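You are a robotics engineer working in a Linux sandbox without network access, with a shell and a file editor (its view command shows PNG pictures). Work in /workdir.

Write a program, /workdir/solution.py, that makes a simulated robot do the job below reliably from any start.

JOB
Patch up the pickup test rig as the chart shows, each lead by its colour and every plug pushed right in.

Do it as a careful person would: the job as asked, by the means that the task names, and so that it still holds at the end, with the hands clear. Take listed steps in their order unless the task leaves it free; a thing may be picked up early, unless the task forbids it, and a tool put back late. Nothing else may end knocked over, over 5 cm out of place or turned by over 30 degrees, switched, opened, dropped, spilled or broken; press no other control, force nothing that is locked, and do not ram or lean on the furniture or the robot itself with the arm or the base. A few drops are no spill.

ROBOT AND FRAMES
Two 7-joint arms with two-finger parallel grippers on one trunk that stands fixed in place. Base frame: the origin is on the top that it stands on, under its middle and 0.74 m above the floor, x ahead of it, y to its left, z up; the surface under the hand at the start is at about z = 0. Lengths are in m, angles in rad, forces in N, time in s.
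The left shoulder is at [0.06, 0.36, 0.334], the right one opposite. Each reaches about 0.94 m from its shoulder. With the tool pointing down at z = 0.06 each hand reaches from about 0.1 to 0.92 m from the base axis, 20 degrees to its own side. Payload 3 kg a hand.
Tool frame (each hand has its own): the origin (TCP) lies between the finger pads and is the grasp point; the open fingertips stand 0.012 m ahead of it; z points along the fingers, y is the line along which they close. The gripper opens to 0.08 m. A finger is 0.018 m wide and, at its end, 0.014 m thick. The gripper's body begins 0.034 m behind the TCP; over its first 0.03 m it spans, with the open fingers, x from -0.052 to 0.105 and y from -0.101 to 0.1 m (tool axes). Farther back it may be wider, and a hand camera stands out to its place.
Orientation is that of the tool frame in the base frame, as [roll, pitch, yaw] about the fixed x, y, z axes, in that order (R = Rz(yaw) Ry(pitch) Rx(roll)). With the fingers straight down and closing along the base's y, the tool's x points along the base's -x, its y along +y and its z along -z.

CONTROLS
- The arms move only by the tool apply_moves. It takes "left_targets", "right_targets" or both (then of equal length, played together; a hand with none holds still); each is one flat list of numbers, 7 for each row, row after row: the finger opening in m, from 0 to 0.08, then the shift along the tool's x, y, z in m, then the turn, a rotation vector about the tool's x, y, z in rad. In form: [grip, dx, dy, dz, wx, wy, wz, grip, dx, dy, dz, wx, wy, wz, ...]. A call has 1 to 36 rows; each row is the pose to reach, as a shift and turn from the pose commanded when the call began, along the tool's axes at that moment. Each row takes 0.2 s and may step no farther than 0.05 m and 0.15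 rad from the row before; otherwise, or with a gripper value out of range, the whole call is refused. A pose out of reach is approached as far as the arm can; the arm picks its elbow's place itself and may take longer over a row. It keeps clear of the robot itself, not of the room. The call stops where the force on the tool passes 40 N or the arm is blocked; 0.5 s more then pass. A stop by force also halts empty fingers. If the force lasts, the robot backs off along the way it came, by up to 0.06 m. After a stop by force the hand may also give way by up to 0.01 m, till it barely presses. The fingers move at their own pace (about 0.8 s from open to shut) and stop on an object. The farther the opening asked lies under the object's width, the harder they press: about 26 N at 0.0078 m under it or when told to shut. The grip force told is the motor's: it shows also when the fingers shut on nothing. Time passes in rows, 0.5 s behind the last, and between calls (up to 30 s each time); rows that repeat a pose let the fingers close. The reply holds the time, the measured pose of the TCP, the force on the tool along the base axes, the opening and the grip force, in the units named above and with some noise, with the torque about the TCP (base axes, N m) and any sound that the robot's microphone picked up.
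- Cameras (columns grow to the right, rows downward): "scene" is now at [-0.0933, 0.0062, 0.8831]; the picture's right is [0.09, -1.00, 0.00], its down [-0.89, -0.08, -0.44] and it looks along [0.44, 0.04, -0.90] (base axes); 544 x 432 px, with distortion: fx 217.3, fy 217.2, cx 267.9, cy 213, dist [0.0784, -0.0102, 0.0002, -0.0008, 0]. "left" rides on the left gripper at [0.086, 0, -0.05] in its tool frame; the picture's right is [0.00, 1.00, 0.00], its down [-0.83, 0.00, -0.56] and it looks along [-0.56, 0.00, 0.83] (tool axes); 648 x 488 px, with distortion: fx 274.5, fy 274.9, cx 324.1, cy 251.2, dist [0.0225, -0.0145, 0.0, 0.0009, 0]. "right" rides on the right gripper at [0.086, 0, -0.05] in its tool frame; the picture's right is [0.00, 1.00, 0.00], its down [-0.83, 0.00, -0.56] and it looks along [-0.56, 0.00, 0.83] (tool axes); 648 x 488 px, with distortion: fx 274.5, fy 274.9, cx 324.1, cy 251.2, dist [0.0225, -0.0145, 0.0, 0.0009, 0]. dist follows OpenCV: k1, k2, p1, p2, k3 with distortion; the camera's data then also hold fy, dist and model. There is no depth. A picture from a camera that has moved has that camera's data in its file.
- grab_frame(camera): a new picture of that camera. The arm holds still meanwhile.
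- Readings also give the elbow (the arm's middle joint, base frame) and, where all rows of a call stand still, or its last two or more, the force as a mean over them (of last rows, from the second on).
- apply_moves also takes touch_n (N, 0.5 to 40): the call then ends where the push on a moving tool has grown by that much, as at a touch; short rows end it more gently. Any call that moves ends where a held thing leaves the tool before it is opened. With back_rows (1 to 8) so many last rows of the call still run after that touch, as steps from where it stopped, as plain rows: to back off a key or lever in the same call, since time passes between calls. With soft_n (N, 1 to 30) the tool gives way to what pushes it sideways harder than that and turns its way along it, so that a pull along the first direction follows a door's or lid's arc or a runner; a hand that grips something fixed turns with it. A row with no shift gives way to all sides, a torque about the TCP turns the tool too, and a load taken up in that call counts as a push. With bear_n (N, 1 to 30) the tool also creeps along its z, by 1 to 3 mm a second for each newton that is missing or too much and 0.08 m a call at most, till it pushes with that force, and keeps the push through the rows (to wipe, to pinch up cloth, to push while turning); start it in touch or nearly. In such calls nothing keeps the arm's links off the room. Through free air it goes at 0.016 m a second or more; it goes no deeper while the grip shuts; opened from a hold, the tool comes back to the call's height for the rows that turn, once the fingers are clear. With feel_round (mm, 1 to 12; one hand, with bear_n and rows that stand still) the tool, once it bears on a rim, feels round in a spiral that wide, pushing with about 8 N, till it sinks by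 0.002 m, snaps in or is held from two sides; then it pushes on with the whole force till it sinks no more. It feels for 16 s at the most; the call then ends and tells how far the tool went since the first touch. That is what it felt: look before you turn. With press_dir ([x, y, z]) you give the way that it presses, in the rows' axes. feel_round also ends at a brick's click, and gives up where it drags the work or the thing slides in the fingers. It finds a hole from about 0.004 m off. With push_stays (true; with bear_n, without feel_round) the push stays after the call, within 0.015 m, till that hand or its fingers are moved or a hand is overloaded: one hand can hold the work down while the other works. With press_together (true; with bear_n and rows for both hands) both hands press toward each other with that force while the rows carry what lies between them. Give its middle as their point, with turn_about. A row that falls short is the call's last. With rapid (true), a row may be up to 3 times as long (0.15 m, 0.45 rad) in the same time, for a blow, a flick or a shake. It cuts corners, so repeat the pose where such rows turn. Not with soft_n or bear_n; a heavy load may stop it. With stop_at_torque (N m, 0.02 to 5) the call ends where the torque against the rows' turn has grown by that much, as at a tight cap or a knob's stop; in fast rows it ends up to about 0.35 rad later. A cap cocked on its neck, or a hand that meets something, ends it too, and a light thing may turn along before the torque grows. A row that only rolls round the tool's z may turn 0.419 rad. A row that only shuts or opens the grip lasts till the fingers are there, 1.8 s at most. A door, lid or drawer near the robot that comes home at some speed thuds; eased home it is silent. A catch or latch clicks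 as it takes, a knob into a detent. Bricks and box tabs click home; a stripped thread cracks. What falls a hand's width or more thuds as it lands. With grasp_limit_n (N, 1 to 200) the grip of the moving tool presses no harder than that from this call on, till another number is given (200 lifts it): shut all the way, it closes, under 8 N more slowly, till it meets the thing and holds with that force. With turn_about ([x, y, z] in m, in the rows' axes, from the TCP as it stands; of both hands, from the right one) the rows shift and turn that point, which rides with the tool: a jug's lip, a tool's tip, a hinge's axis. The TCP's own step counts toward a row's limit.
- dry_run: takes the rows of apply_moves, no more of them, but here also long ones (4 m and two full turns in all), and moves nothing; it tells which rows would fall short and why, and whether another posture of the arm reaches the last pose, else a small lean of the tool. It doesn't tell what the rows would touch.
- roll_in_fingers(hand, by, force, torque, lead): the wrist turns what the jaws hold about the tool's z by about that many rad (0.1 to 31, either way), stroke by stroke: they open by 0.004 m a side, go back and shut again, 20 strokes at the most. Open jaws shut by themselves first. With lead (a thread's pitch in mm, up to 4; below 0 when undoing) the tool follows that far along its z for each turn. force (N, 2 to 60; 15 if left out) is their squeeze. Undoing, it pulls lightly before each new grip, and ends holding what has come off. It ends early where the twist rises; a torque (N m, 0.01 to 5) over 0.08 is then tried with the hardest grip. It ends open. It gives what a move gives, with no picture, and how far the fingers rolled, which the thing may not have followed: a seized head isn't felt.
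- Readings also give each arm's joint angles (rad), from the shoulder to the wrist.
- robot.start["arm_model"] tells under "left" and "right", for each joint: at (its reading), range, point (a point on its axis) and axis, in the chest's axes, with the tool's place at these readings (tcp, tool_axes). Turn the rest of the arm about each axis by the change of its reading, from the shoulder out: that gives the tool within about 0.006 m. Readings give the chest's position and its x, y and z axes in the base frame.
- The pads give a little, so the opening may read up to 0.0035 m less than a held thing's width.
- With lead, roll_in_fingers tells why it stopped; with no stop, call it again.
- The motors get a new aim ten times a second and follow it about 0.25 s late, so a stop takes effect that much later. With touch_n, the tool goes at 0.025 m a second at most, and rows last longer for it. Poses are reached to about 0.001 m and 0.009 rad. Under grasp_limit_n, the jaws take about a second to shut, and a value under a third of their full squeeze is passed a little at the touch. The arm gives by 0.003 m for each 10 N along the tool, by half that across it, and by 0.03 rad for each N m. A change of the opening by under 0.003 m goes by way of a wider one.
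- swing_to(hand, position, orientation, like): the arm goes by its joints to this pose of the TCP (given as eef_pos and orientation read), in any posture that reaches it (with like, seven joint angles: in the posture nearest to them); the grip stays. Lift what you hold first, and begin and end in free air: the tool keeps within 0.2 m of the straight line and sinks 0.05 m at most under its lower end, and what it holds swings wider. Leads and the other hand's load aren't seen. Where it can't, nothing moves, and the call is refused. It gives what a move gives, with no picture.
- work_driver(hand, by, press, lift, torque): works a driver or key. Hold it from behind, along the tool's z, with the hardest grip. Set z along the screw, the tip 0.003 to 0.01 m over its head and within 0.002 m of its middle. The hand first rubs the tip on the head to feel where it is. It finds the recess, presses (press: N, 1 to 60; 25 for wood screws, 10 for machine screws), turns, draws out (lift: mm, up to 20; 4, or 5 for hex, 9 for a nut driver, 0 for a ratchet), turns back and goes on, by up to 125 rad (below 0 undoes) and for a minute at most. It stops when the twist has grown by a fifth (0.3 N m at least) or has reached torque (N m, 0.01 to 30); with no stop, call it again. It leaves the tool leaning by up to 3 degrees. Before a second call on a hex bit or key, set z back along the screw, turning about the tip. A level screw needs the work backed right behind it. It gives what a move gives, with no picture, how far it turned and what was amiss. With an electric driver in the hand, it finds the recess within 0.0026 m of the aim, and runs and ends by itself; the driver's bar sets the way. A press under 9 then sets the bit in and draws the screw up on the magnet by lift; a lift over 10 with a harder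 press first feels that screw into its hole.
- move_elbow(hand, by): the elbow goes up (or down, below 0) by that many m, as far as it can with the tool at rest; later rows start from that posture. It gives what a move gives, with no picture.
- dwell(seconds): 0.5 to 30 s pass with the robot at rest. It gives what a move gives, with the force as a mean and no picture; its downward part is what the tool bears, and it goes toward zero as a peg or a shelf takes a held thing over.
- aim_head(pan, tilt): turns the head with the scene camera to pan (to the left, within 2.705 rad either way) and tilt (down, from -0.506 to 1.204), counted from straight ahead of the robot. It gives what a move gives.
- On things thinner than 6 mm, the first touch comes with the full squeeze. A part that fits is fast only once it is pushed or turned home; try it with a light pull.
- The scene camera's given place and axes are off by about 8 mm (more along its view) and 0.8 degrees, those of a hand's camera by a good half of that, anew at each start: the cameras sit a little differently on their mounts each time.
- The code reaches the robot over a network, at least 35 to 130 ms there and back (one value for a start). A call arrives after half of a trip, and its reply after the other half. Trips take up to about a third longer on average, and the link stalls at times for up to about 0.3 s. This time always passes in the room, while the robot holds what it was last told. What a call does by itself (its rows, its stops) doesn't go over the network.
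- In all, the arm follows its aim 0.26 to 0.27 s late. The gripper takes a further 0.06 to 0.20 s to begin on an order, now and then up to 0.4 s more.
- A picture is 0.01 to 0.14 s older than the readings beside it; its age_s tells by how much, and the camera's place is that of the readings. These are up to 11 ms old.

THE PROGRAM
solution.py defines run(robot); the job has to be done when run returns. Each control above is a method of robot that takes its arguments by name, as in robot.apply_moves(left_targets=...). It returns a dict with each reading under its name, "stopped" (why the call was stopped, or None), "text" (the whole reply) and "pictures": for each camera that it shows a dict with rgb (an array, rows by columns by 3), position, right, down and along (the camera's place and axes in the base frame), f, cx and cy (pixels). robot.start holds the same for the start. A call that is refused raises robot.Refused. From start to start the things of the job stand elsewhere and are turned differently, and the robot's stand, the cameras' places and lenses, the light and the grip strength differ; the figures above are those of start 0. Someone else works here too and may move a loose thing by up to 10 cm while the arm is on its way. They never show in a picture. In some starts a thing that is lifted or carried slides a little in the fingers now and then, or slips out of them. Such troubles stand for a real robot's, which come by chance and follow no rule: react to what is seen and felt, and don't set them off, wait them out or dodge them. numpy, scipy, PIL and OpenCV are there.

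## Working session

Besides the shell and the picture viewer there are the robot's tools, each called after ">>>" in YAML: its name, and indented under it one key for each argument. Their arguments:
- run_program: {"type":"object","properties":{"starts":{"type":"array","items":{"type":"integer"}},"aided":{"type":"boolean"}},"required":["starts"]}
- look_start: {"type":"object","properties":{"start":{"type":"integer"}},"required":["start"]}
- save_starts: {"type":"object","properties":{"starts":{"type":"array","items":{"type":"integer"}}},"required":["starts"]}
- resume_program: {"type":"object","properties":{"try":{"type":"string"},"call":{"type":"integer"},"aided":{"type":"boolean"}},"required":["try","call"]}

Start 0 reads:
time_s: 0.0
left_eef_pos: [0.6343, 0.2887, 0.3105]
left_orientation: [-3.142, 0.0, 3.141]
left_contact_force: [-0.3, 0.2, 0.2]
left_moment: [0.01, -0.03, -0.02]
left_finger_gap: 0.0799
left_grip_force: 0.0
left_joint angles: [0.065, 0.112, 0.059, 1.986, -0.007, 1.045, 0.129]
left_elbow: [0.1768, 0.3471, 0.6373]
right_eef_pos: [0.6113, -0.1366, 0.314]
right_orientation: [3.141, 0.0, -3.141]
right_contact_force: [0.0, 0.9, 0.1]
right_moment: [0.01, 0.0, 0.01]
right_finger_gap: 0.08
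right_grip_force: 0.2
right_joint angles: [0.293, 0.157, 0.098, 1.916, -0.017, 1.07, 0.396]
right_elbow: [0.1814, -0.3136, 0.6326]
chest position: [0.0, -0.0, 0.334]
chest axes: [[1.0, 0.0, 0.0], [0.0, 1.0, 0.0], [0.0, 0.0, 1.0]]
head pan, tilt: [0.093, 1.11]
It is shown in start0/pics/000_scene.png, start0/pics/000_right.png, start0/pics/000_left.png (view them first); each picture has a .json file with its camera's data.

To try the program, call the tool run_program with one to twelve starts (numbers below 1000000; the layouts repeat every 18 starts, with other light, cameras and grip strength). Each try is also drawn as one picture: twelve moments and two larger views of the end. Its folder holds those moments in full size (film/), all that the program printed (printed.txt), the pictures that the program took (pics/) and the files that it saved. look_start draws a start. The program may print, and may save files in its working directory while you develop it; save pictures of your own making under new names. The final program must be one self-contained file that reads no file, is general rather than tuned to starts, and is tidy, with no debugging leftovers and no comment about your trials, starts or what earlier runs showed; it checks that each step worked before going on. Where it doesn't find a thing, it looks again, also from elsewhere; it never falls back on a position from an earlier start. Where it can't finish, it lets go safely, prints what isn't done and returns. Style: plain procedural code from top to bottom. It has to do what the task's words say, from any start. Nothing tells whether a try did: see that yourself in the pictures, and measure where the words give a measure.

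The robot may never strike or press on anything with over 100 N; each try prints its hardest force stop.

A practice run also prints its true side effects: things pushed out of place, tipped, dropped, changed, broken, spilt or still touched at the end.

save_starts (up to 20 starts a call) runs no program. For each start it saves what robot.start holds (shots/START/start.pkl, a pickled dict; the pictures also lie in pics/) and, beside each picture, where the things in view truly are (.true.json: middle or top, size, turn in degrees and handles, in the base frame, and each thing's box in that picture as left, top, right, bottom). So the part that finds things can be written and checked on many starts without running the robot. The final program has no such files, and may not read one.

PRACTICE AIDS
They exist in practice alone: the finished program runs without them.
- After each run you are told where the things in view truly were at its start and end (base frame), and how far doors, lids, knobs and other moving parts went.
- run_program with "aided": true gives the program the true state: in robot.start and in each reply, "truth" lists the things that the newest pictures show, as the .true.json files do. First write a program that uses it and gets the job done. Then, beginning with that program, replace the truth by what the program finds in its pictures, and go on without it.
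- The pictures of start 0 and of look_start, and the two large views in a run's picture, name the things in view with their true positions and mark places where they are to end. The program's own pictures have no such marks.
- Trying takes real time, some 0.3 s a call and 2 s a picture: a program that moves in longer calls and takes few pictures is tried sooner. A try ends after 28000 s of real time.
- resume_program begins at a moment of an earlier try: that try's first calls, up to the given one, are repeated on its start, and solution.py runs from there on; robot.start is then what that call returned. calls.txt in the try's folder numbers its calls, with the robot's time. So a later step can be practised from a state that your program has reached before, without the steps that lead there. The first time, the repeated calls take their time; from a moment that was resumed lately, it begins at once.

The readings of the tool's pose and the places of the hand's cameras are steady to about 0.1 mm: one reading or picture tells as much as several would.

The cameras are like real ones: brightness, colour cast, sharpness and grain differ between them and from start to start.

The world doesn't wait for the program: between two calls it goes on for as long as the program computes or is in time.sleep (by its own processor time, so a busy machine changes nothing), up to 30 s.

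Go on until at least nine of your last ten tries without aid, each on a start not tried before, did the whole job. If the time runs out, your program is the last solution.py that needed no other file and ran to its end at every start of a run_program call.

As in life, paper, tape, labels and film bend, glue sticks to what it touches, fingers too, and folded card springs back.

```bash
cd /workdir; ls -laR . | head -50; cat start0/pics/*.json; nproc; free -g; python3 -c "import cv2, scipy, numpy; print(cv2.__version__, scipy.__version__, numpy.__version__)"
```

```text
.:
total 16
drwxr-xr-x  4 agent agent 4096 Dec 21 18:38 .
drwxr-xr-x 22 root  root  4096 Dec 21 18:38 ..
drwxr-xr-x  2 agent agent 4096 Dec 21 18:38 pics
drwxr-xr-x  3 agent agent 4096 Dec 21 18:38 start0

./pics:
total 8
drwxr-xr-x 2 agent agent 4096 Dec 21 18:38 .
drwxr-xr-x 4 agent agent 4096 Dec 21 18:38 ..

./start0:
total 12
drwxr-xr-x 3 agent agent 4096 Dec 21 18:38 .
drwxr-xr-x 4 agent agent 4096 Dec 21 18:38 ..
drwxr-xr-x 2 agent agent 4096 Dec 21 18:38 pics

./start0/pics:
total 984
drwxr-xr-x 2 agent agent   4096 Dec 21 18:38 .
drwxr-xr-x 3 agent agent   4096 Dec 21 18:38 ..
-rw-r--r-- 1 agent agent    271 Jan  1  1970 000_left.json
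-rw-r--r-- 1 agent agent 326127 Jan  1  1970 000_left.png
-rw-r--r-- 1 agent agent    271 Jan  1  1970 000_right.json
-rw-r--r-- 1 agent agent 347128 Jan  1  1970 000_right.png
-rw-r--r-- 1 agent agent    276 Jan  1  1970 000_scene.json
-rw-r--r-- 1 agent agent 308463 Jan  1  1970 000_scene.png
{"position": [0.5477, 0.2874, 0.3616], "right": [-0.0004, 1.0, -0.0001], "down": [0.8268, 0.0004, 0.5626], "along": [0.5626, 0.0001, -0.8268], "f": 274.5, "cx": 324.1, "cy": 251.2, "fy": 274.9, "dist": [0.0225, -0.0145, 0.0, 0.0009, 0], "model": "radial", "age_s": 0.048}{"position": [0.5253, -0.1363, 0.365], "right": [-0.0004, 1.0, -0.0002], "down": [0.8268, 0.0005, 0.5625], "along": [0.5625, 0.0002, -0.8268], "f": 274.5, "cx": 324.1, "cy": 251.2, "fy": 274.9, "dist": [0.0225, -0.0145, 0.0, 0.0009, 0], "model": "radial", "age_s": 0.016}{"position": [-0.0933, 0.0062, 0.8831], "right": [0.0927, -0.9957, 0.0], "down": [-0.892, -0.083, -0.4443], "along": [0.4424, 0.0412, -0.8959], "f": 217.3, "cx": 267.9, "cy": 213.0, "fy": 217.2, "dist": [0.0784, -0.0102, 0.0002, -0.0008, 0], "model": "radial", "age_s": 0.042}2
               total        used        free      shared  buff/cache   available
Mem:               3           0           3           0           0           3
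Swap:              0           0           0
4.12.0 1.16.1 2.3.5
```

View /workdir/start0/pics/000_scene.png

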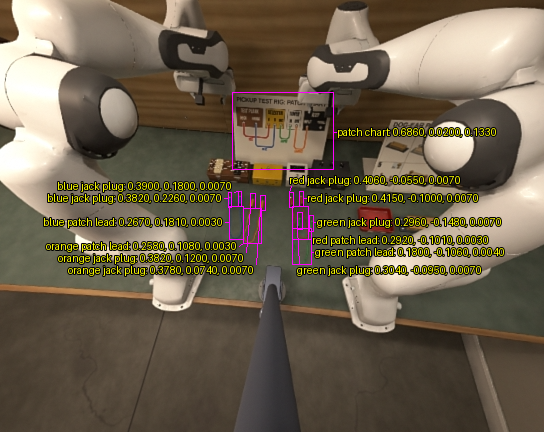

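View /workdir/start0/pics/000_right.png

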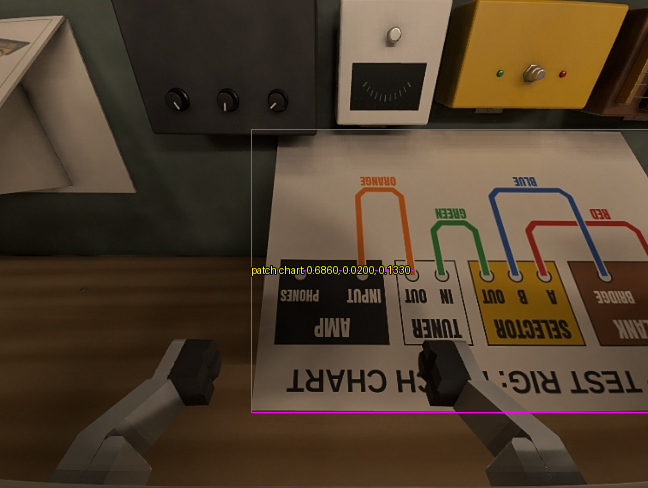

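View /workdir/start0/pics/000_left.png

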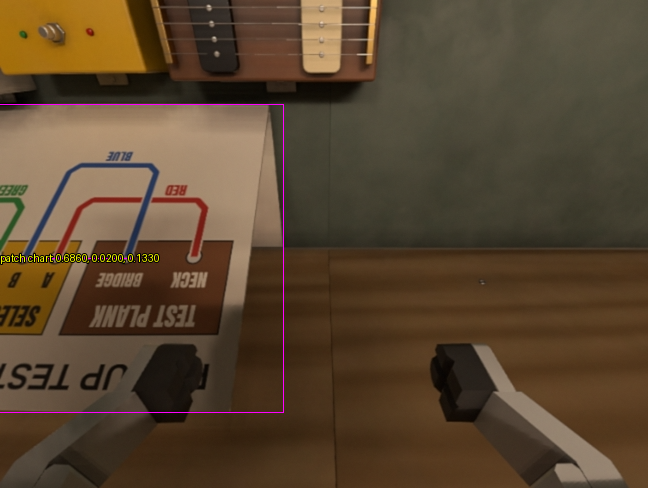

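>>> save_starts:
  starts: [0,1,2,3,4,5,6,7,8,9,10,11,12,13,14,15,16,17]

```text
shots/0: start.pkl, pics/000_scene.true.json, pics/000_right.true.json, pics/000_left.true.json
shots/1: start.pkl, pics/000_scene.true.json, pics/000_right.true.json, pics/000_left.true.json
shots/2: start.pkl, pics/000_scene.true.json, pics/000_right.true.json, pics/000_left.true.json
shots/3: start.pkl, pics/000_scene.true.json, pics/000_right.true.json, pics/000_left.true.json
shots/4: start.pkl, pics/000_scene.true.json, pics/000_right.true.json, pics/000_left.true.json
shots/5: start.pkl, pics/000_scene.true.json, pics/000_right.true.json, pics/000_left.true.json
shots/6: start.pkl, pics/000_scene.true.json, pics/000_right.true.json, pics/000_left.true.json
shots/7: start.pkl, pics/000_scene.true.json, pics/000_right.true.json, pics/000_left.true.json
shots/8: start.pkl, pics/000_scene.true.json, pics/000_right.true.json, pics/000_left.true.json
shots/9: start.pkl, pics/000_scene.true.json, pics/000_right.true.json, pics/000_left.true.json
shots/10: start.pkl, pics/000_scene.true.json, pics/000_right.true.json, pics/000_left.true.json
shots/11: start.pkl, pics/000_scene.true.json, pics/000_right.true.json, pics/000_left.true.json
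shots/12: start.pkl, pics/000_scene.true.json, pics/000_right.true.json, pics/000_left.true.json
shots/13: start.pkl, pics/000_scene.true.json, pics/000_right.true.json, pics/000_left.true.json
shots/14: start.pkl, pics/000_scene.true.json, pics/000_right.true.json, pics/000_left.true.json
shots/15: start.pkl, pics/000_scene.true.json, pics/000_right.true.json, pics/000_left.true.json
shots/16: start.pkl, pics/000_scene.true.json, pics/000_right.true.json, pics/000_left.true.json
shots/17: start.pkl, pics/000_scene.true.json, pics/000_right.true.json, pics/000_left.true.json
```

>>> look_start:
  start: 1

```text
time_s: 0.0
left_eef_pos: [0.5688, 0.3137, 0.3466]
left_orientation: [-3.142, 0.0, 3.141]
left_contact_force: [0.1, 0.4, -0.6]
left_moment: [0.01, -0.01, 0.0]
left_finger_gap: 0.0801
left_grip_force: 0.1
left_joint angles: [0.051, -0.12, 0.04, 2.169, 0.005, 1.091, 0.087]
left_elbow: [0.1029, 0.3548, 0.6586]
right_eef_pos: [0.6255, -0.1661, 0.3354]
right_orientation: [-3.142, 0.0, 3.141]
right_contact_force: [-0.5, 0.1, 0.4]
right_moment: [0.0, -0.01, -0.02]
right_finger_gap: 0.0802
right_grip_force: 0.1
right_joint angles: [0.246, 0.148, 0.089, 1.873, -0.014, 1.122, 0.34]
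right_elbow: [0.1859, -0.3213, 0.6357]
chest position: [0.0, 0.0001, 0.334]
chest axes: [[1.0, 0.0, 0.0], [0.0, 1.0, 0.0], [0.0, 0.0, 1.0]]
head pan, tilt: [-0.047, 1.066]
pictures: runs/002_start1/pics/000_scene.png, runs/002_start1/pics/000_right.png, runs/002_start1/pics/000_left.png
```

```bash
cd /workdir; ls shots/0 shots/0/pics; cat shots/0/pics/000_scene.true.json; echo; python3 -c "
import pickle
d=pickle.load(open('shots/0/start.pkl','rb'))
for k,v in d.items():
    if k=='pictures':
        for c,p in v.items(): print(c,{a:(b if a!='rgb' else b.shape) for a,b in p.items()})
    else: print(k,repr(v))
"
python3 -c "
import cv2,numpy as np
ims=[cv2.resize(cv2.imread(f'shots/{i}/pics/000_scene.png')[70:290,150:410],None,fx=2,fy=2,interpolation=cv2.INTER_CUBIC) for i in range(18)]
for k in range(2):
  cv2.imwrite(f'pics/m{k}.png',np.vstack([np.hstack(ims[k*9+r*3:k*9+r*3+3]) for r in range(3)]))
"
```

```text
shots/0:
pics
start.pkl

shots/0/pics:
000_left.json
000_left.png
000_left.true.json
000_right.json
000_right.png
000_right.true.json
000_scene.json
000_scene.png
000_scene.true.json
{"time_s": 0.0, "things": [{"name": "red patch lead", "centre": [0.292, -0.101, 0.003], "corners": [[0.227, -0.1, 0.002], [0.228, -0.131, 0.002], [0.375, -0.108, 0.007], [0.367, -0.063, 0.007]], "top_z": 0.007, "box": [292, 206, 308, 239]}, {"name": "red jack plug", "centre": [0.406, -0.055, 0.007], "size": [0.013, 0.013, 0.077], "yaw": 101.0, "tilt": 90, "foot_top_z": [0.0, 0.013], "box": [289, 192, 293, 207]}, {"name": "red jack plug", "centre": [0.415, -0.1, 0.007], "size": [0.013, 0.013, 0.077], "yaw": 101.0, "tilt": 90, "foot_top_z": [0.0, 0.013], "box": [299, 191, 303, 206]}, {"name": "blue patch lead", "centre": [0.267, 0.181, 0.003], "corners": [[0.199, 0.184, 0.002], [0.202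, 0.158, 0.002], [0.351, 0.173, 0.007], [0.342, 0.218, 0.007]], "top_z": 0.007, "box": [229, 206, 243, 239]}, {"name": "blue jack plug", "centre": [0.382, 0.226, 0.007], "size": [0.013, 0.013, 0.077], "yaw": 101.0, "tilt": 90, "foot_top_z": [0.0, 0.013], "box": [228, 192, 231, 207]}, {"name": "blue jack plug", "centre": [0.39, 0.18, 0.007], "size": [0.013, 0.013, 0.077], "yaw": 101.0, "tilt": 90, "foot_top_z": [0.0, 0.013], "box": [238, 191, 241, 206]}, {"name": "green patch lead", "centre": [0.18, -0.106, 0.004], "corners": [[0.117, -0.115, 0.002], [0.256, -0.143, 0.007], [0.264, -0.09, 0.008], [0.12, -0.077, 0.002]], "top_z": 0.008, "box": [292, 228, 311, 264]}, {"name": "green jack plug", "centre": [0.304, -0.095, 0.007], "size": [0.013, 0.013, 0.077], "yaw": 82.0, "tilt": 89, "foot_top_z": [-0.001, 0.014], "box": [297, 212, 302, 229]}, {"name": "green jack plug", "centre": [0.296, -0.148, 0.007], "size": [0.013, 0.013, 0.077], "yaw": 83.0, "tilt": 90, "foot_top_z": [0.0, 0.013], "box": [309, 215, 313, 231]}, {"name": "orange patch lead", "centre": [0.258, 0.108, 0.003], "corners": [[0.186, 0.102, 0.002], [0.337, 0.077, 0.007], [0.341, 0.123, 0.007], [0.194, 0.13, 0.002]], "top_z": 0.007, "box": [243, 208, 261, 243]}, {"name": "orange jack plug", "centre": [0.382, 0.12, 0.007], "size": [0.013, 0.013, 0.077], "yaw": 85.0, "tilt": 90, "foot_top_z": [0.0, 0.013], "box": [250, 193, 255, 208]}, {"name": "orange jack plug", "centre": [0.378, 0.074, 0.007], "size": [0.013, 0.013, 0.077], "yaw": 85.0, "tilt": 90, "foot_top_z": [0.0, 0.013], "box": [260, 195, 265, 210]}, {"name": "patch chart", "centre": [0.686, 0.02, 0.133], "size": [0.42, 0.193, 0.265], "yaw": -90.0, "tilt": 0, "foot_top_z": [0.0, 0.265], "box": [232, 92, 333, 169]}]}
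stopped None
text 'time_s: 0.0\nleft_eef_pos: [0.6343, 0.2887, 0.3105]\nleft_orientation: [-3.142, 0.0, 3.141]\nleft_contact_force: [-0.3, 0.2, 0.2]\nleft_moment: [0.01, -0.03, -0.02]\nleft_finger_gap: 0.0799\nleft_grip_force: 0.0\nleft_joint angles: [0.065, 0.112, 0.059, 1.986, -0.007, 1.045, 0.129]\nleft_elbow: [0.1768, 0.3471, 0.6373]\nright_eef_pos: [0.6113, -0.1366, 0.314]\nright_orientation: [3.141, 0.0, -3.141]\nright_contact_force: [0.0, 0.9, 0.1]\nright_moment: [0.01, 0.0, 0.01]\nright_finger_gap: 0.08\nright_grip_force: 0.2\nright_joint angles: [0.293, 0.157, 0.098, 1.916, -0.017, 1.07, 0.396]\nright_elbow: [0.1814, -0.3136, 0.6326]\nchest position: [0.0, -0.0, 0.334]\nchest axes: [[1.0, 0.0, 0.0], [0.0, 1.0, 0.0], [0.0, 0.0, 1.0]]\nhead pan, tilt: [0.093, 1.11]'
time_s 0.0
left_eef_pos [0.6343, 0.2887, 0.3105]
left_orientation [-3.142, 0.0, 3.141]
left_contact_force [-0.3, 0.2, 0.2]
left_moment [0.01, -0.03, -0.02]
left_finger_gap 0.0799
left_grip_force 0.0
left_joint angles [0.065, 0.112, 0.059, 1.986, -0.007, 1.045, 0.129]
left_elbow [0.1768, 0.3471, 0.6373]
right_eef_pos [0.6113, -0.1366, 0.314]
right_orientation [3.141, 0.0, -3.141]
right_contact_force [0.0, 0.9, 0.1]
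right_moment [0.01, 0.0, 0.01]
right_finger_gap 0.08
right_grip_force 0.2
right_joint angles [0.293, 0.157, 0.098, 1.916, -0.017, 1.07, 0.396]
right_elbow [0.1814, -0.3136, 0.6326]
chest position [0.0, -0.0, 0.334]
chest axes [[1.0, 0.0, 0.0], [0.0, 1.0, 0.0], [0.0, 0.0, 1.0]]
head pan, tilt [0.093, 1.11]
scene {'position': array([-0.0933,  0.0062,  0.8831]), 'right': array([ 0.0927, -0.9957,  0.    ]), 'down': array([-0.892 , -0.083 , -0.4443]), 'along': array([ 0.4424,  0.0412, -0.8959]), 'f': 217.3, 'cx': 267.9, 'cy': 213.0, 'fy': 217.2, 'dist': array([ 0.0784, -0.0102,  0.0002, -0.0008,  0.    ]), 'model': 'radial', 'age_s': 0.042, 'rgb': (432, 544, 3)}
right {'position': array([ 0.5253, -0.1363,  0.365 ]), 'right': array([-4.e-04,  1.e+00, -2.e-04]), 'down': array([8.268e-01, 5.000e-04, 5.625e-01]), 'along': array([ 5.625e-01,  2.000e-04, -8.268e-01]), 'f': 274.5, 'cx': 324.1, 'cy': 251.2, 'fy': 274.9, 'dist': array([ 0.0225, -0.0145,  0.    ,  0.0009,  0.    ]), 'model': 'radial', 'age_s': 0.016, 'rgb': (488, 648, 3)}
left {'position': array([0.5477, 0.2874, 0.3616]), 'right': array([-4.e-04,  1.e+00, -1.e-04]), 'down': array([8.268e-01, 4.000e-04, 5.626e-01]), 'along': array([ 5.626e-01,  1.000e-04, -8.268e-01]), 'f': 274.5, 'cx': 324.1, 'cy': 251.2, 'fy': 274.9, 'dist': array([ 0.0225, -0.0145,  0.    ,  0.0009,  0.    ]), 'model': 'radial', 'age_s': 0.048, 'rgb': (488, 648, 3)}
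arm_model {'left': {'at': [0.0651, 0.11118, 0.06021, 1.98566, -0.00768, 1.04493, 0.12863], 'range': [[-2.86234, 2.86234], [-1.72788, 1.72788], [-2.86234, 2.86234], [0.10472, 3.03687], [-2.86234, 2.86234], [-0.57596, 3.12414], [-3.64774, 2.07694]], 'point': [[0.06, 0.36, 0.0], [0.06, 0.36, 0.0], [0.095, 0.3577, 0.3141], [0.1763, 0.3474, 0.3049], [0.5469, 0.3001, 0.1835], [0.5469, 0.3001, 0.1835], [0.6341, 0.2888, 0.0766]], 'axis': [[0.0, 0.0, -1.0], [0.0651, 0.9979, 0.0], [-0.1108, 0.0072, -0.9938], [0.1245, 0.9922, -0.0067], [-0.8577, 0.111, 0.5019], [0.1283, 0.9917, -0.0001], [0.0, 0.0001, 1.0]], 'slides': [False, False, False, False, False, False, False], 'tcp': [0.6342, 0.2888, -0.0234], 'tool_axes': [[-1.0, 0.0, 0.0], [0.0, 1.0, -0.0001], [0.0, -0.0001, -1.0]]}, 'right': {'at': [0.29252, 0.15725, 0.09739, 1.91567, -0.01728, 1.06954, 0.39689], 'range': [[-2.86234, 2.86234], [-1.72788, 1.72788], [-2.86234, 2.86234], [0.10472, 3.03687], [-2.86234, 2.86234], [-0.57596, 3.12414], [-3.64774, 2.07694]], 'point': [[0.06, -0.36, 0.0], [0.06, -0.36, 0.0], [0.1074, -0.3457, 0.3121], [0.1827, -0.3147, 0.2993], [0.5304, -0.1705, 0.1871], [0.5304, -0.1705, 0.1871], [0.6115, -0.1364, 0.0801]], 'axis': [[0.0, 0.0, 1.0], [-0.2883, 0.9575, 0.0], [0.1499, 0.0451, 0.9877], [-0.3789, 0.9253, 0.0152], [0.8088, 0.3391, -0.4805], [-0.3866, 0.9222, 0.0], [0.0, 0.0, -1.0]], 'slides': [False, False, False, False, False, False, False], 'tcp': [0.6115, -0.1364, -0.0199], 'tool_axes': [[-1.0, 0.0, 0.0], [0.0, 1.0, 0.0], [0.0, 0.0, -1.0]]}}
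```

View /workdir/pics/m0.png

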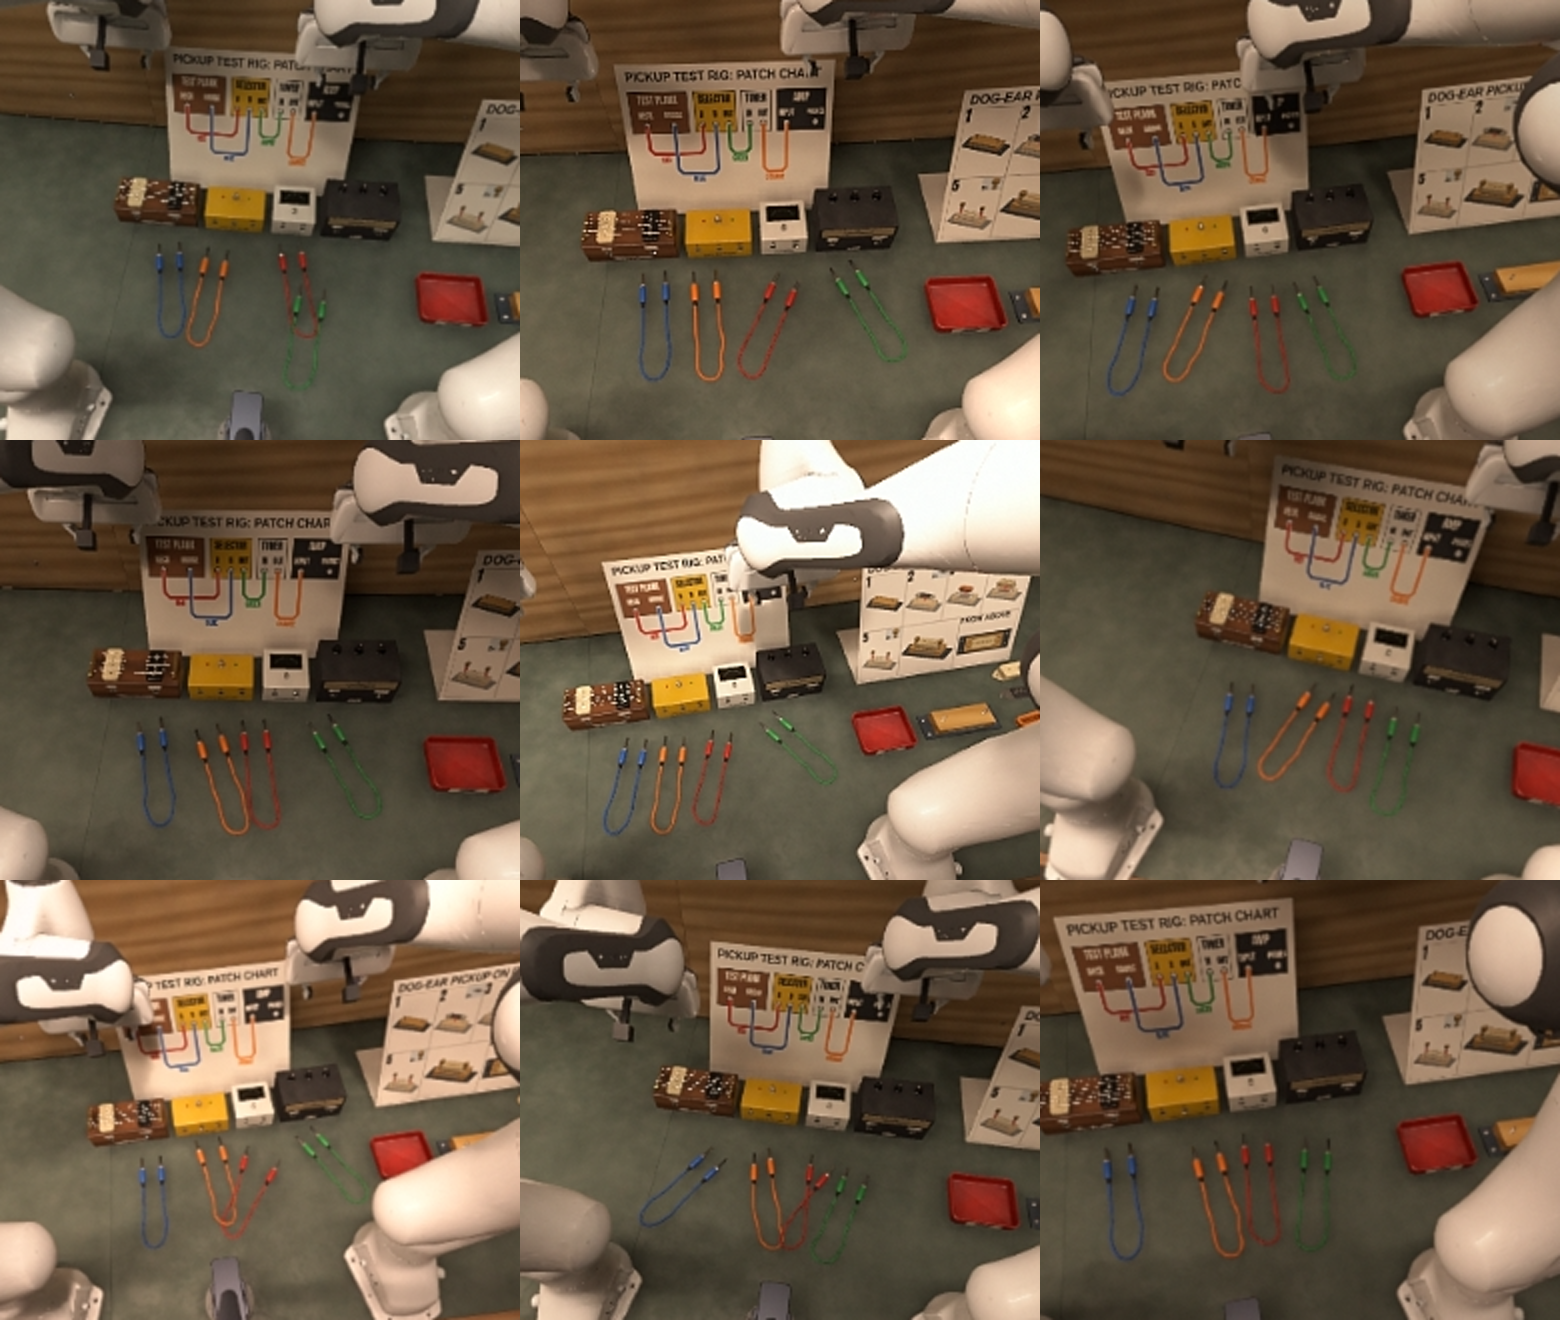

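View /workdir/pics/m1.png

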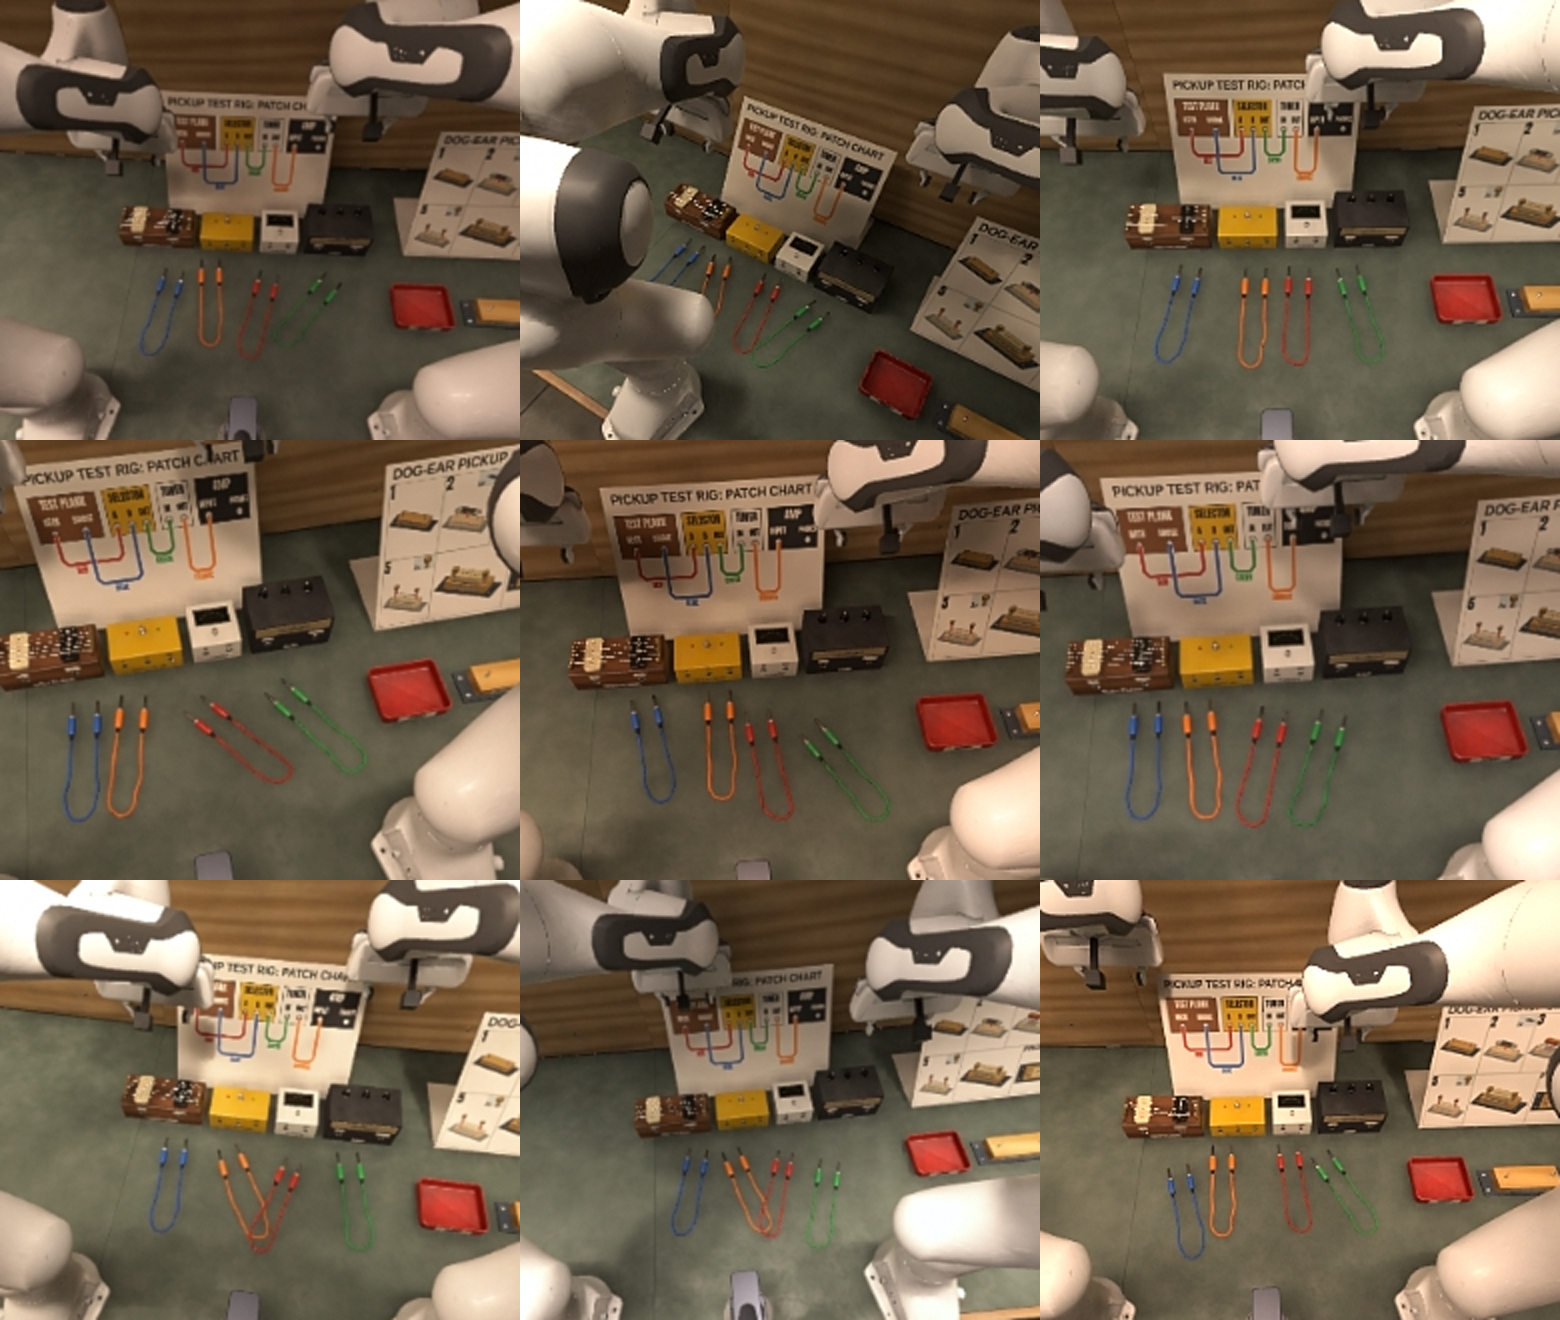

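```bash
cd /workdir; python3 -c "
import json,pickle
for i in range(18):
    d=pickle.load(open(f'shots/{i}/start.pkl','rb'))
    print(i,d['left_eef_pos'],d['right_eef_pos'],d['left_elbow'],d['right_elbow'],d['chest position'],d['head pan, tilt'], d['pictures']['scene']['position'], d['pictures']['left']['f'], d['pictures']['left']['rgb'].shape,d['pictures']['scene']['f'])
    t=json.load(open(f'shots/{i}/pics/000_scene.true.json'))
    print('   ',[(x['name'][0],x['centre'][:2],x['yaw']) for x in t['things'] if 'plug' in x['name']],[ (x['name'],x['centre'],x['yaw']) for x in t['things'] if 'plug' not in x['name'] and 'lead' not in x['name']])
"
python3 -c "
import cv2,numpy as np
ims=[cv2.resize(cv2.imread(f'shots/{i}/pics/000_{c}.png'),None,fx=.6,fy=.6,interpolation=cv2.INTER_AREA) for i in range(8) for c in ('right','left')]
cv2.imwrite(f'pics/m0.png',np.vstack([np.hstack(ims[r*4:r*4+4]) for r in range(4)]))
"
```

```text
0 [0.6343, 0.2887, 0.3105] [0.6113, -0.1366, 0.314] [0.1768, 0.3471, 0.6373] [0.1814, -0.3136, 0.6326] [0.0, -0.0, 0.334] [0.093, 1.11] [-0.0933  0.0062  0.8831] 274.5 (488, 648, 3) 217.3
    [('r', [0.406, -0.055], 101.0), ('r', [0.415, -0.1], 101.0), ('b', [0.382, 0.226], 101.0), ('b', [0.39, 0.18], 101.0), ('g', [0.304, -0.095], 82.0), ('g', [0.296, -0.148], 83.0), ('o', [0.382, 0.12], 85.0), ('o', [0.378, 0.074], 85.0)] [('patch chart', [0.686, 0.02, 0.133], -90.0)]
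1 [0.5688, 0.3137, 0.3466] [0.6255, -0.1661, 0.3354] [0.1029, 0.3548, 0.6586] [0.1859, -0.3213, 0.6357] [0.0, 0.0001, 0.334] [-0.047, 1.066] [-0.0897 -0.0034  0.8861] 274.5 (488, 648, 3) 242.8
    [('r', [0.393, -0.044], 65.0), ('r', [0.374, -0.086], 65.0), ('b', [0.4, 0.22], 94.0), ('b', [0.403, 0.174], 94.0), ('g', [0.396, -0.182], 112.0), ('g', [0.413, -0.225], 112.0), ('o', [0.398, 0.115], 93.0), ('o', [0.401, 0.07], 93.0)] [('patch chart', [0.686, 0.03, 0.133], -91.0)]
2 [0.4667, 0.2342, 0.3744] [0.5855, -0.1522, 0.3143] [0.006, 0.3485, 0.6554] [0.1556, -0.3232, 0.6467] [-0.0001, -0.0001, 0.334] [-0.145, 1.068] [-0.0904 -0.0102  0.8861] 274.5 (488, 648, 3) 230.8
    [('r', [0.359, -0.027], 90.0), ('r', [0.359, -0.073], 90.0), ('b', [0.398, 0.22], 76.0), ('b', [0.387, 0.175], 76.0), ('g', [0.356, -0.128], 102.0), ('g', [0.366, -0.174], 102.0), ('o', [0.405, 0.08], 64.0), ('o', [0.385, 0.038], 64.0)] [('patch chart', [0.686, 0.02, 0.133], -90.0)]
3 [0.6152, 0.2561, 0.3083] [0.5529, -0.2153, 0.3283] [0.1642, 0.3412, 0.6433] [0.1086, -0.3413, 0.6554] [-0.0, -0.0002, 0.3341] [0.026, 1.075] [-0.0903  0.0018  0.8854] 274.5 (488, 648, 3) 241.6
    [('r', [0.383, 0.011], 97.0), ('r', [0.389, -0.034], 97.0), ('b', [0.378, 0.225], 102.0), ('b', [0.388, 0.18], 102.0), ('g', [0.388, -0.138], 114.0), ('g', [0.407, -0.18], 114.0), ('o', [0.362, 0.1], 109.0), ('o', [0.377, 0.056], 109.0)] [('patch chart', [0.686, 0.02, 0.133], -90.0), ('red scrap tray', [0.33, -0.415, 0.014], -90.0)]
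4 [0.5414, 0.3557, 0.3317] [0.4938, -0.177, 0.3364] [0.0786, 0.3604, 0.6641] [0.0653, -0.3468, 0.6602] [-0.0001, -0.0001, 0.3337] [-0.192, 1.042] [-0.089  -0.0138  0.8879] 274.5 (488, 648, 3) 200.1
    [('r', [0.375, 0.008], 70.0), ('r', [0.359, -0.035], 70.0), ('b', [0.392, 0.214], 75.0), ('b', [0.38, 0.17], 75.0), ('g', [0.38, -0.142], 123.0), ('g', [0.405, -0.18], 123.0), ('o', [0.379, 0.121], 78.0), ('o', [0.369, 0.076], 78.0)] [('patch chart', [0.685, -0.031, 0.133], -90.0), ('red scrap tray', [0.33, -0.415, 0.014], -90.0)]
5 [0.5968, 0.315, 0.3694] [0.5941, -0.2064, 0.3224] [0.125, 0.3549, 0.6546] [0.1515, -0.3354, 0.6448] [-0.0001, -0.0001, 0.334] [0.251, 1.124] [-0.0961  0.0164  0.8821] 274.5 (488, 648, 3) 234.4
    [('r', [0.401, -0.018], 88.0), ('r', [0.4, -0.064], 88.0), ('b', [0.343, 0.224], 99.0), ('b', [0.35, 0.179], 99.0), ('g', [0.373, -0.116], 87.0), ('g', [0.371, -0.162], 87.0), ('o', [0.388, 0.068], 72.0), ('o', [0.374, 0.025], 72.0)] [('patch chart', [0.686, 0.02, 0.133], -90.0)]
6 [0.5033, 0.1676, 0.289] [0.5491, -0.2942, 0.2991] [0.0833, 0.3242, 0.6573] [0.1025, -0.3523, 0.658] [0.0001, 0.0002, 0.334] [-0.133, 1.126] [-0.0947 -0.0087  0.8821] 274.5 (488, 648, 3) 195.3
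    [('r', [0.332, -0.083], 68.0), ('r', [0.288, -0.148], 52.0), ('b', [0.336, 0.172], 90.0), ('b', [0.336, 0.126], 90.0), ('g', [0.344, -0.242], 117.0), ('g', [0.365, -0.283], 117.0), ('o', [0.368, 0.027], 100.0), ('o', [0.368, -0.031], 96.0)] [('patch chart', [0.636, -0.03, 0.133], -90.0), ('pickup leaflet', [0.529, -0.66, 0.133], -90.0), ('red scrap tray', [0.28, -0.465, 0.014], -90.0)]
7 [0.4656, 0.2922, 0.2994] [0.6043, -0.1848, 0.2727] [0.0179, 0.3596, 0.6579] [0.1764, -0.3251, 0.6348] [0.0001, -0.0, 0.334] [0.15, 1.107] [-0.0934  0.0101  0.8833] 274.5 (488, 648, 3) 215.6
    [('r', [0.359, -0.048], -92.0), ('r', [0.342, -0.083], -122.0), ('b', [0.351, 0.205], 55.0), ('b', [0.325, 0.167], 56.0), ('g', [0.34, -0.123], 73.0), ('g', [0.326, -0.167], 73.0), ('o', [0.344, 0.079], 97.0), ('o', [0.364, 0.044], 104.0)] [('patch chart', [0.686, 0.02, 0.133], -90.0), ('red scrap tray', [0.33, -0.415, 0.014], -90.0)]
8 [0.4509, 0.2727, 0.3709] [0.6564, -0.1724, 0.3753] [-0.0129, 0.3643, 0.6502] [0.2, -0.3187, 0.6262] [0.0001, -0.0, 0.3338] [-0.155, 1.115] [-0.0942 -0.0103  0.8827] 274.5 (488, 648, 3) 252.4
    [('r', [0.38, -0.044], 86.0), ('r', [0.377, -0.09], 87.0), ('b', [0.39, 0.222], 93.0), ('b', [0.392, 0.176], 93.0), ('g', [0.353, -0.158], 76.0), ('g', [0.342, -0.203], 76.0), ('o', [0.366, 0.052], 97.0), ('o', [0.371, 0.006], 97.0)] [('patch chart', [0.689, 0.018, 0.133], -90.0)]
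9 [0.5079, 0.2543, 0.2818] [0.5386, -0.1876, 0.3553] [0.0743, 0.3476, 0.6608] [0.0978, -0.3425, 0.6574] [0.0, 0.0001, 0.3338] [0.058, 1.075] [-0.0902  0.004   0.8855] 274.5 (488, 648, 3) 194.8
    [('r', [0.379, -0.023], 77.0), ('r', [0.368, -0.067], 77.0), ('b', [0.372, 0.219], 82.0), ('b', [0.365, 0.174], 82.0), ('g', [0.387, -0.175], 54.0), ('g', [0.36, -0.212], 54.0), ('o', [0.403, 0.123], 95.0), ('o', [0.407, 0.077], 95.0)] [('patch chart', [0.686, 0.02, 0.133], -90.0)]
10 [0.428, 0.5175, 0.3662] [0.6225, 0.0247, 0.3152] [-0.0028, 0.3243, 0.6497] [0.2371, -0.2494, 0.589] [0.0, 0.0, 0.334] [0.545, 1.009] [-0.096   0.0387  0.8903] 274.5 (488, 648, 3) 202.5
    [('r', [0.407, 0.327], 99.0), ('r', [0.414, 0.282], 99.0), ('b', [0.399, 0.573], 89.0), ('b', [0.398, 0.527], 89.0), ('g', [0.402, 0.193], 73.0), ('g', [0.389, 0.149], 73.0), ('o', [0.39, 0.472], 110.0), ('o', [0.406, 0.429], 110.0)] [('pickup leaflet', [0.579, -0.26, 0.133], -90.0), ('patch chart', [0.686, 0.37, 0.133], -90.0), ('red scrap tray', [0.33, -0.065, 0.014], -90.0)]
11 [0.525, 0.3288, 0.2809] [0.5669, -0.1552, 0.3166] [0.087, 0.3541, 0.6589] [0.1374, -0.3291, 0.6496] [0.0001, -0.0002, 0.334] [-0.009, 1.084] [-8.480e-02 -7.000e-04  8.732e-01] 274.5 (488, 648, 3) 222.4
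    [('r', [0.383, -0.031], 86.0), ('r', [0.379, -0.077], 86.0), ('b', [0.39, 0.223], 81.0), ('b', [0.383, 0.177], 81.0), ('g', [0.377, -0.151], 100.0), ('g', [0.385, -0.196], 100.0), ('o', [0.381, 0.068], 87.0), ('o', [0.379, 0.022], 87.0)] [('patch chart', [0.686, 0.02, 0.133], -90.0)]
12 [0.5252, 0.2493, 0.3744] [0.5835, -0.1369, 0.3708] [0.0618, 0.3466, 0.6606] [0.1469, -0.3242, 0.6464] [-0.0001, 0.0001, 0.3342] [-0.187, 1.117] [-0.0946 -0.0123  0.8827] 274.5 (488, 648, 3) 262.1
    [('r', [0.338, -0.014], 128.0), ('r', [0.367, -0.051], 128.0), ('b', [0.387, 0.216], 84.0), ('b', [0.383, 0.17], 84.0), ('g', [0.349, -0.17], 122.0), ('g', [0.373, -0.209], 122.0), ('o', [0.387, 0.128], 79.0), ('o', [0.378, 0.083], 79.0)] [('patch chart', [0.686, 0.02, 0.133], -90.0)]
13 [0.5587, 0.3144, 0.2838] [0.5737, -0.2424, 0.2689] [0.1165, 0.3556, 0.6548] [0.1431, -0.3427, 0.647] [-0.0001, 0.0002, 0.3341] [-0.068, 1.091] [-0.0916 -0.0047  0.8845] 274.5 (488, 648, 3) 245.9
    [('r', [0.355, -0.011], 96.0), ('r', [0.36, -0.057], 96.0), ('b', [0.402, 0.218], 101.0), ('b', [0.411, 0.173], 101.0), ('g', [0.308, -0.127], 121.0), ('g', [0.332, -0.167], 121.0), ('o', [0.409, 0.069], 90.0), ('o', [0.409, 0.023], 90.0)] [('patch chart', [0.686, 0.02, 0.133], -90.0), ('red scrap tray', [0.33, -0.415, 0.014], -90.0), ('pickup leaflet', [0.579, -0.61, 0.133], -90.0)]
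14 [0.4638, 0.2534, 0.3158] [0.5643, -0.1365, 0.3137] [0.0204, 0.3562, 0.6574] [0.142, -0.3229, 0.6468] [-0.0, 0.0, 0.3339] [-0.079, 1.089] [-0.0916 -0.0054  0.8845] 274.5 (488, 648, 3) 267.6
    [('r', [0.384, -0.009], 74.0), ('r', [0.371, -0.054], 74.0), ('b', [0.409, 0.223], 90.0), ('b', [0.409, 0.177], 90.0), ('g', [0.37, -0.119], 69.0), ('g', [0.353, -0.162], 69.0), ('o', [0.404, 0.124], 93.0), ('o', [0.407, 0.078], 93.0)] [('patch chart', [0.686, 0.02, 0.133], -90.0)]
15 [0.5166, 0.2136, 0.3021] [0.6237, -0.2169, 0.3002] [0.0859, 0.3442, 0.6587] [0.1832, -0.3312, 0.6373] [0.0, -0.0001, 0.334] [0.134, 1.086] [-0.0916  0.0092  0.8848] 274.5 (488, 648, 3) 216.3
    [('r', [0.373, -0.05], 74.0), ('r', [0.363, -0.084], 75.0), ('b', [0.389, 0.224], 92.0), ('b', [0.391, 0.178], 92.0), ('g', [0.399, -0.182], 98.0), ('g', [0.406, -0.228], 98.0), ('o', [0.374, 0.087], 111.0), ('o', [0.398, 0.044], 119.0)] [('patch chart', [0.686, 0.02, 0.133], -90.0)]
16 [0.6497, 0.061, 0.2791] [0.4862, -0.358, 0.306] [0.2418, 0.2819, 0.5955] [0.0366, -0.3583, 0.6594] [0.0001, -0.0001, 0.3341] [-0.119, 1.093] [-0.092  -0.0081  0.8843] 274.5 (488, 648, 3) 191.6
    [('r', [0.358, -0.109], 70.0), ('r', [0.346, -0.143], 71.0), ('b', [0.39, 0.118], 77.0), ('b', [0.379, 0.073], 77.0), ('g', [0.318, -0.213], 71.0), ('g', [0.303, -0.257], 71.0), ('o', [0.367, 0.016], 104.0), ('o', [0.378, -0.025], 105.0)] [('patch chart', [0.686, -0.08, 0.133], -90.0), ('red scrap tray', [0.33, -0.515, 0.014], -90.0), ('pickup leaflet', [0.579, -0.71, 0.133], -90.0)]
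17 [0.6317, 0.2755, 0.3377] [0.5369, -0.1579, 0.2772] [0.1675, 0.3465, 0.6404] [0.1283, -0.328, 0.6515] [-0.0001, -0.0001, 0.3342] [-0.019, 1.08] [-0.0907 -0.0014  0.8851] 274.5 (488, 648, 3) 203.0
    [('r', [0.406, -0.041], 95.0), ('r', [0.41, -0.087], 95.0), ('b', [0.346, 0.222], 104.0), ('b', [0.357, 0.177], 104.0), ('g', [0.37, -0.136], 117.0), ('g', [0.391, -0.178], 117.0), ('o', [0.407, 0.125], 92.0), ('o', [0.408, 0.079], 92.0)] [('patch chart', [0.686, 0.02, 0.133], -90.0), ('red scrap tray', [0.33, -0.415, 0.014], -90.0)]
```

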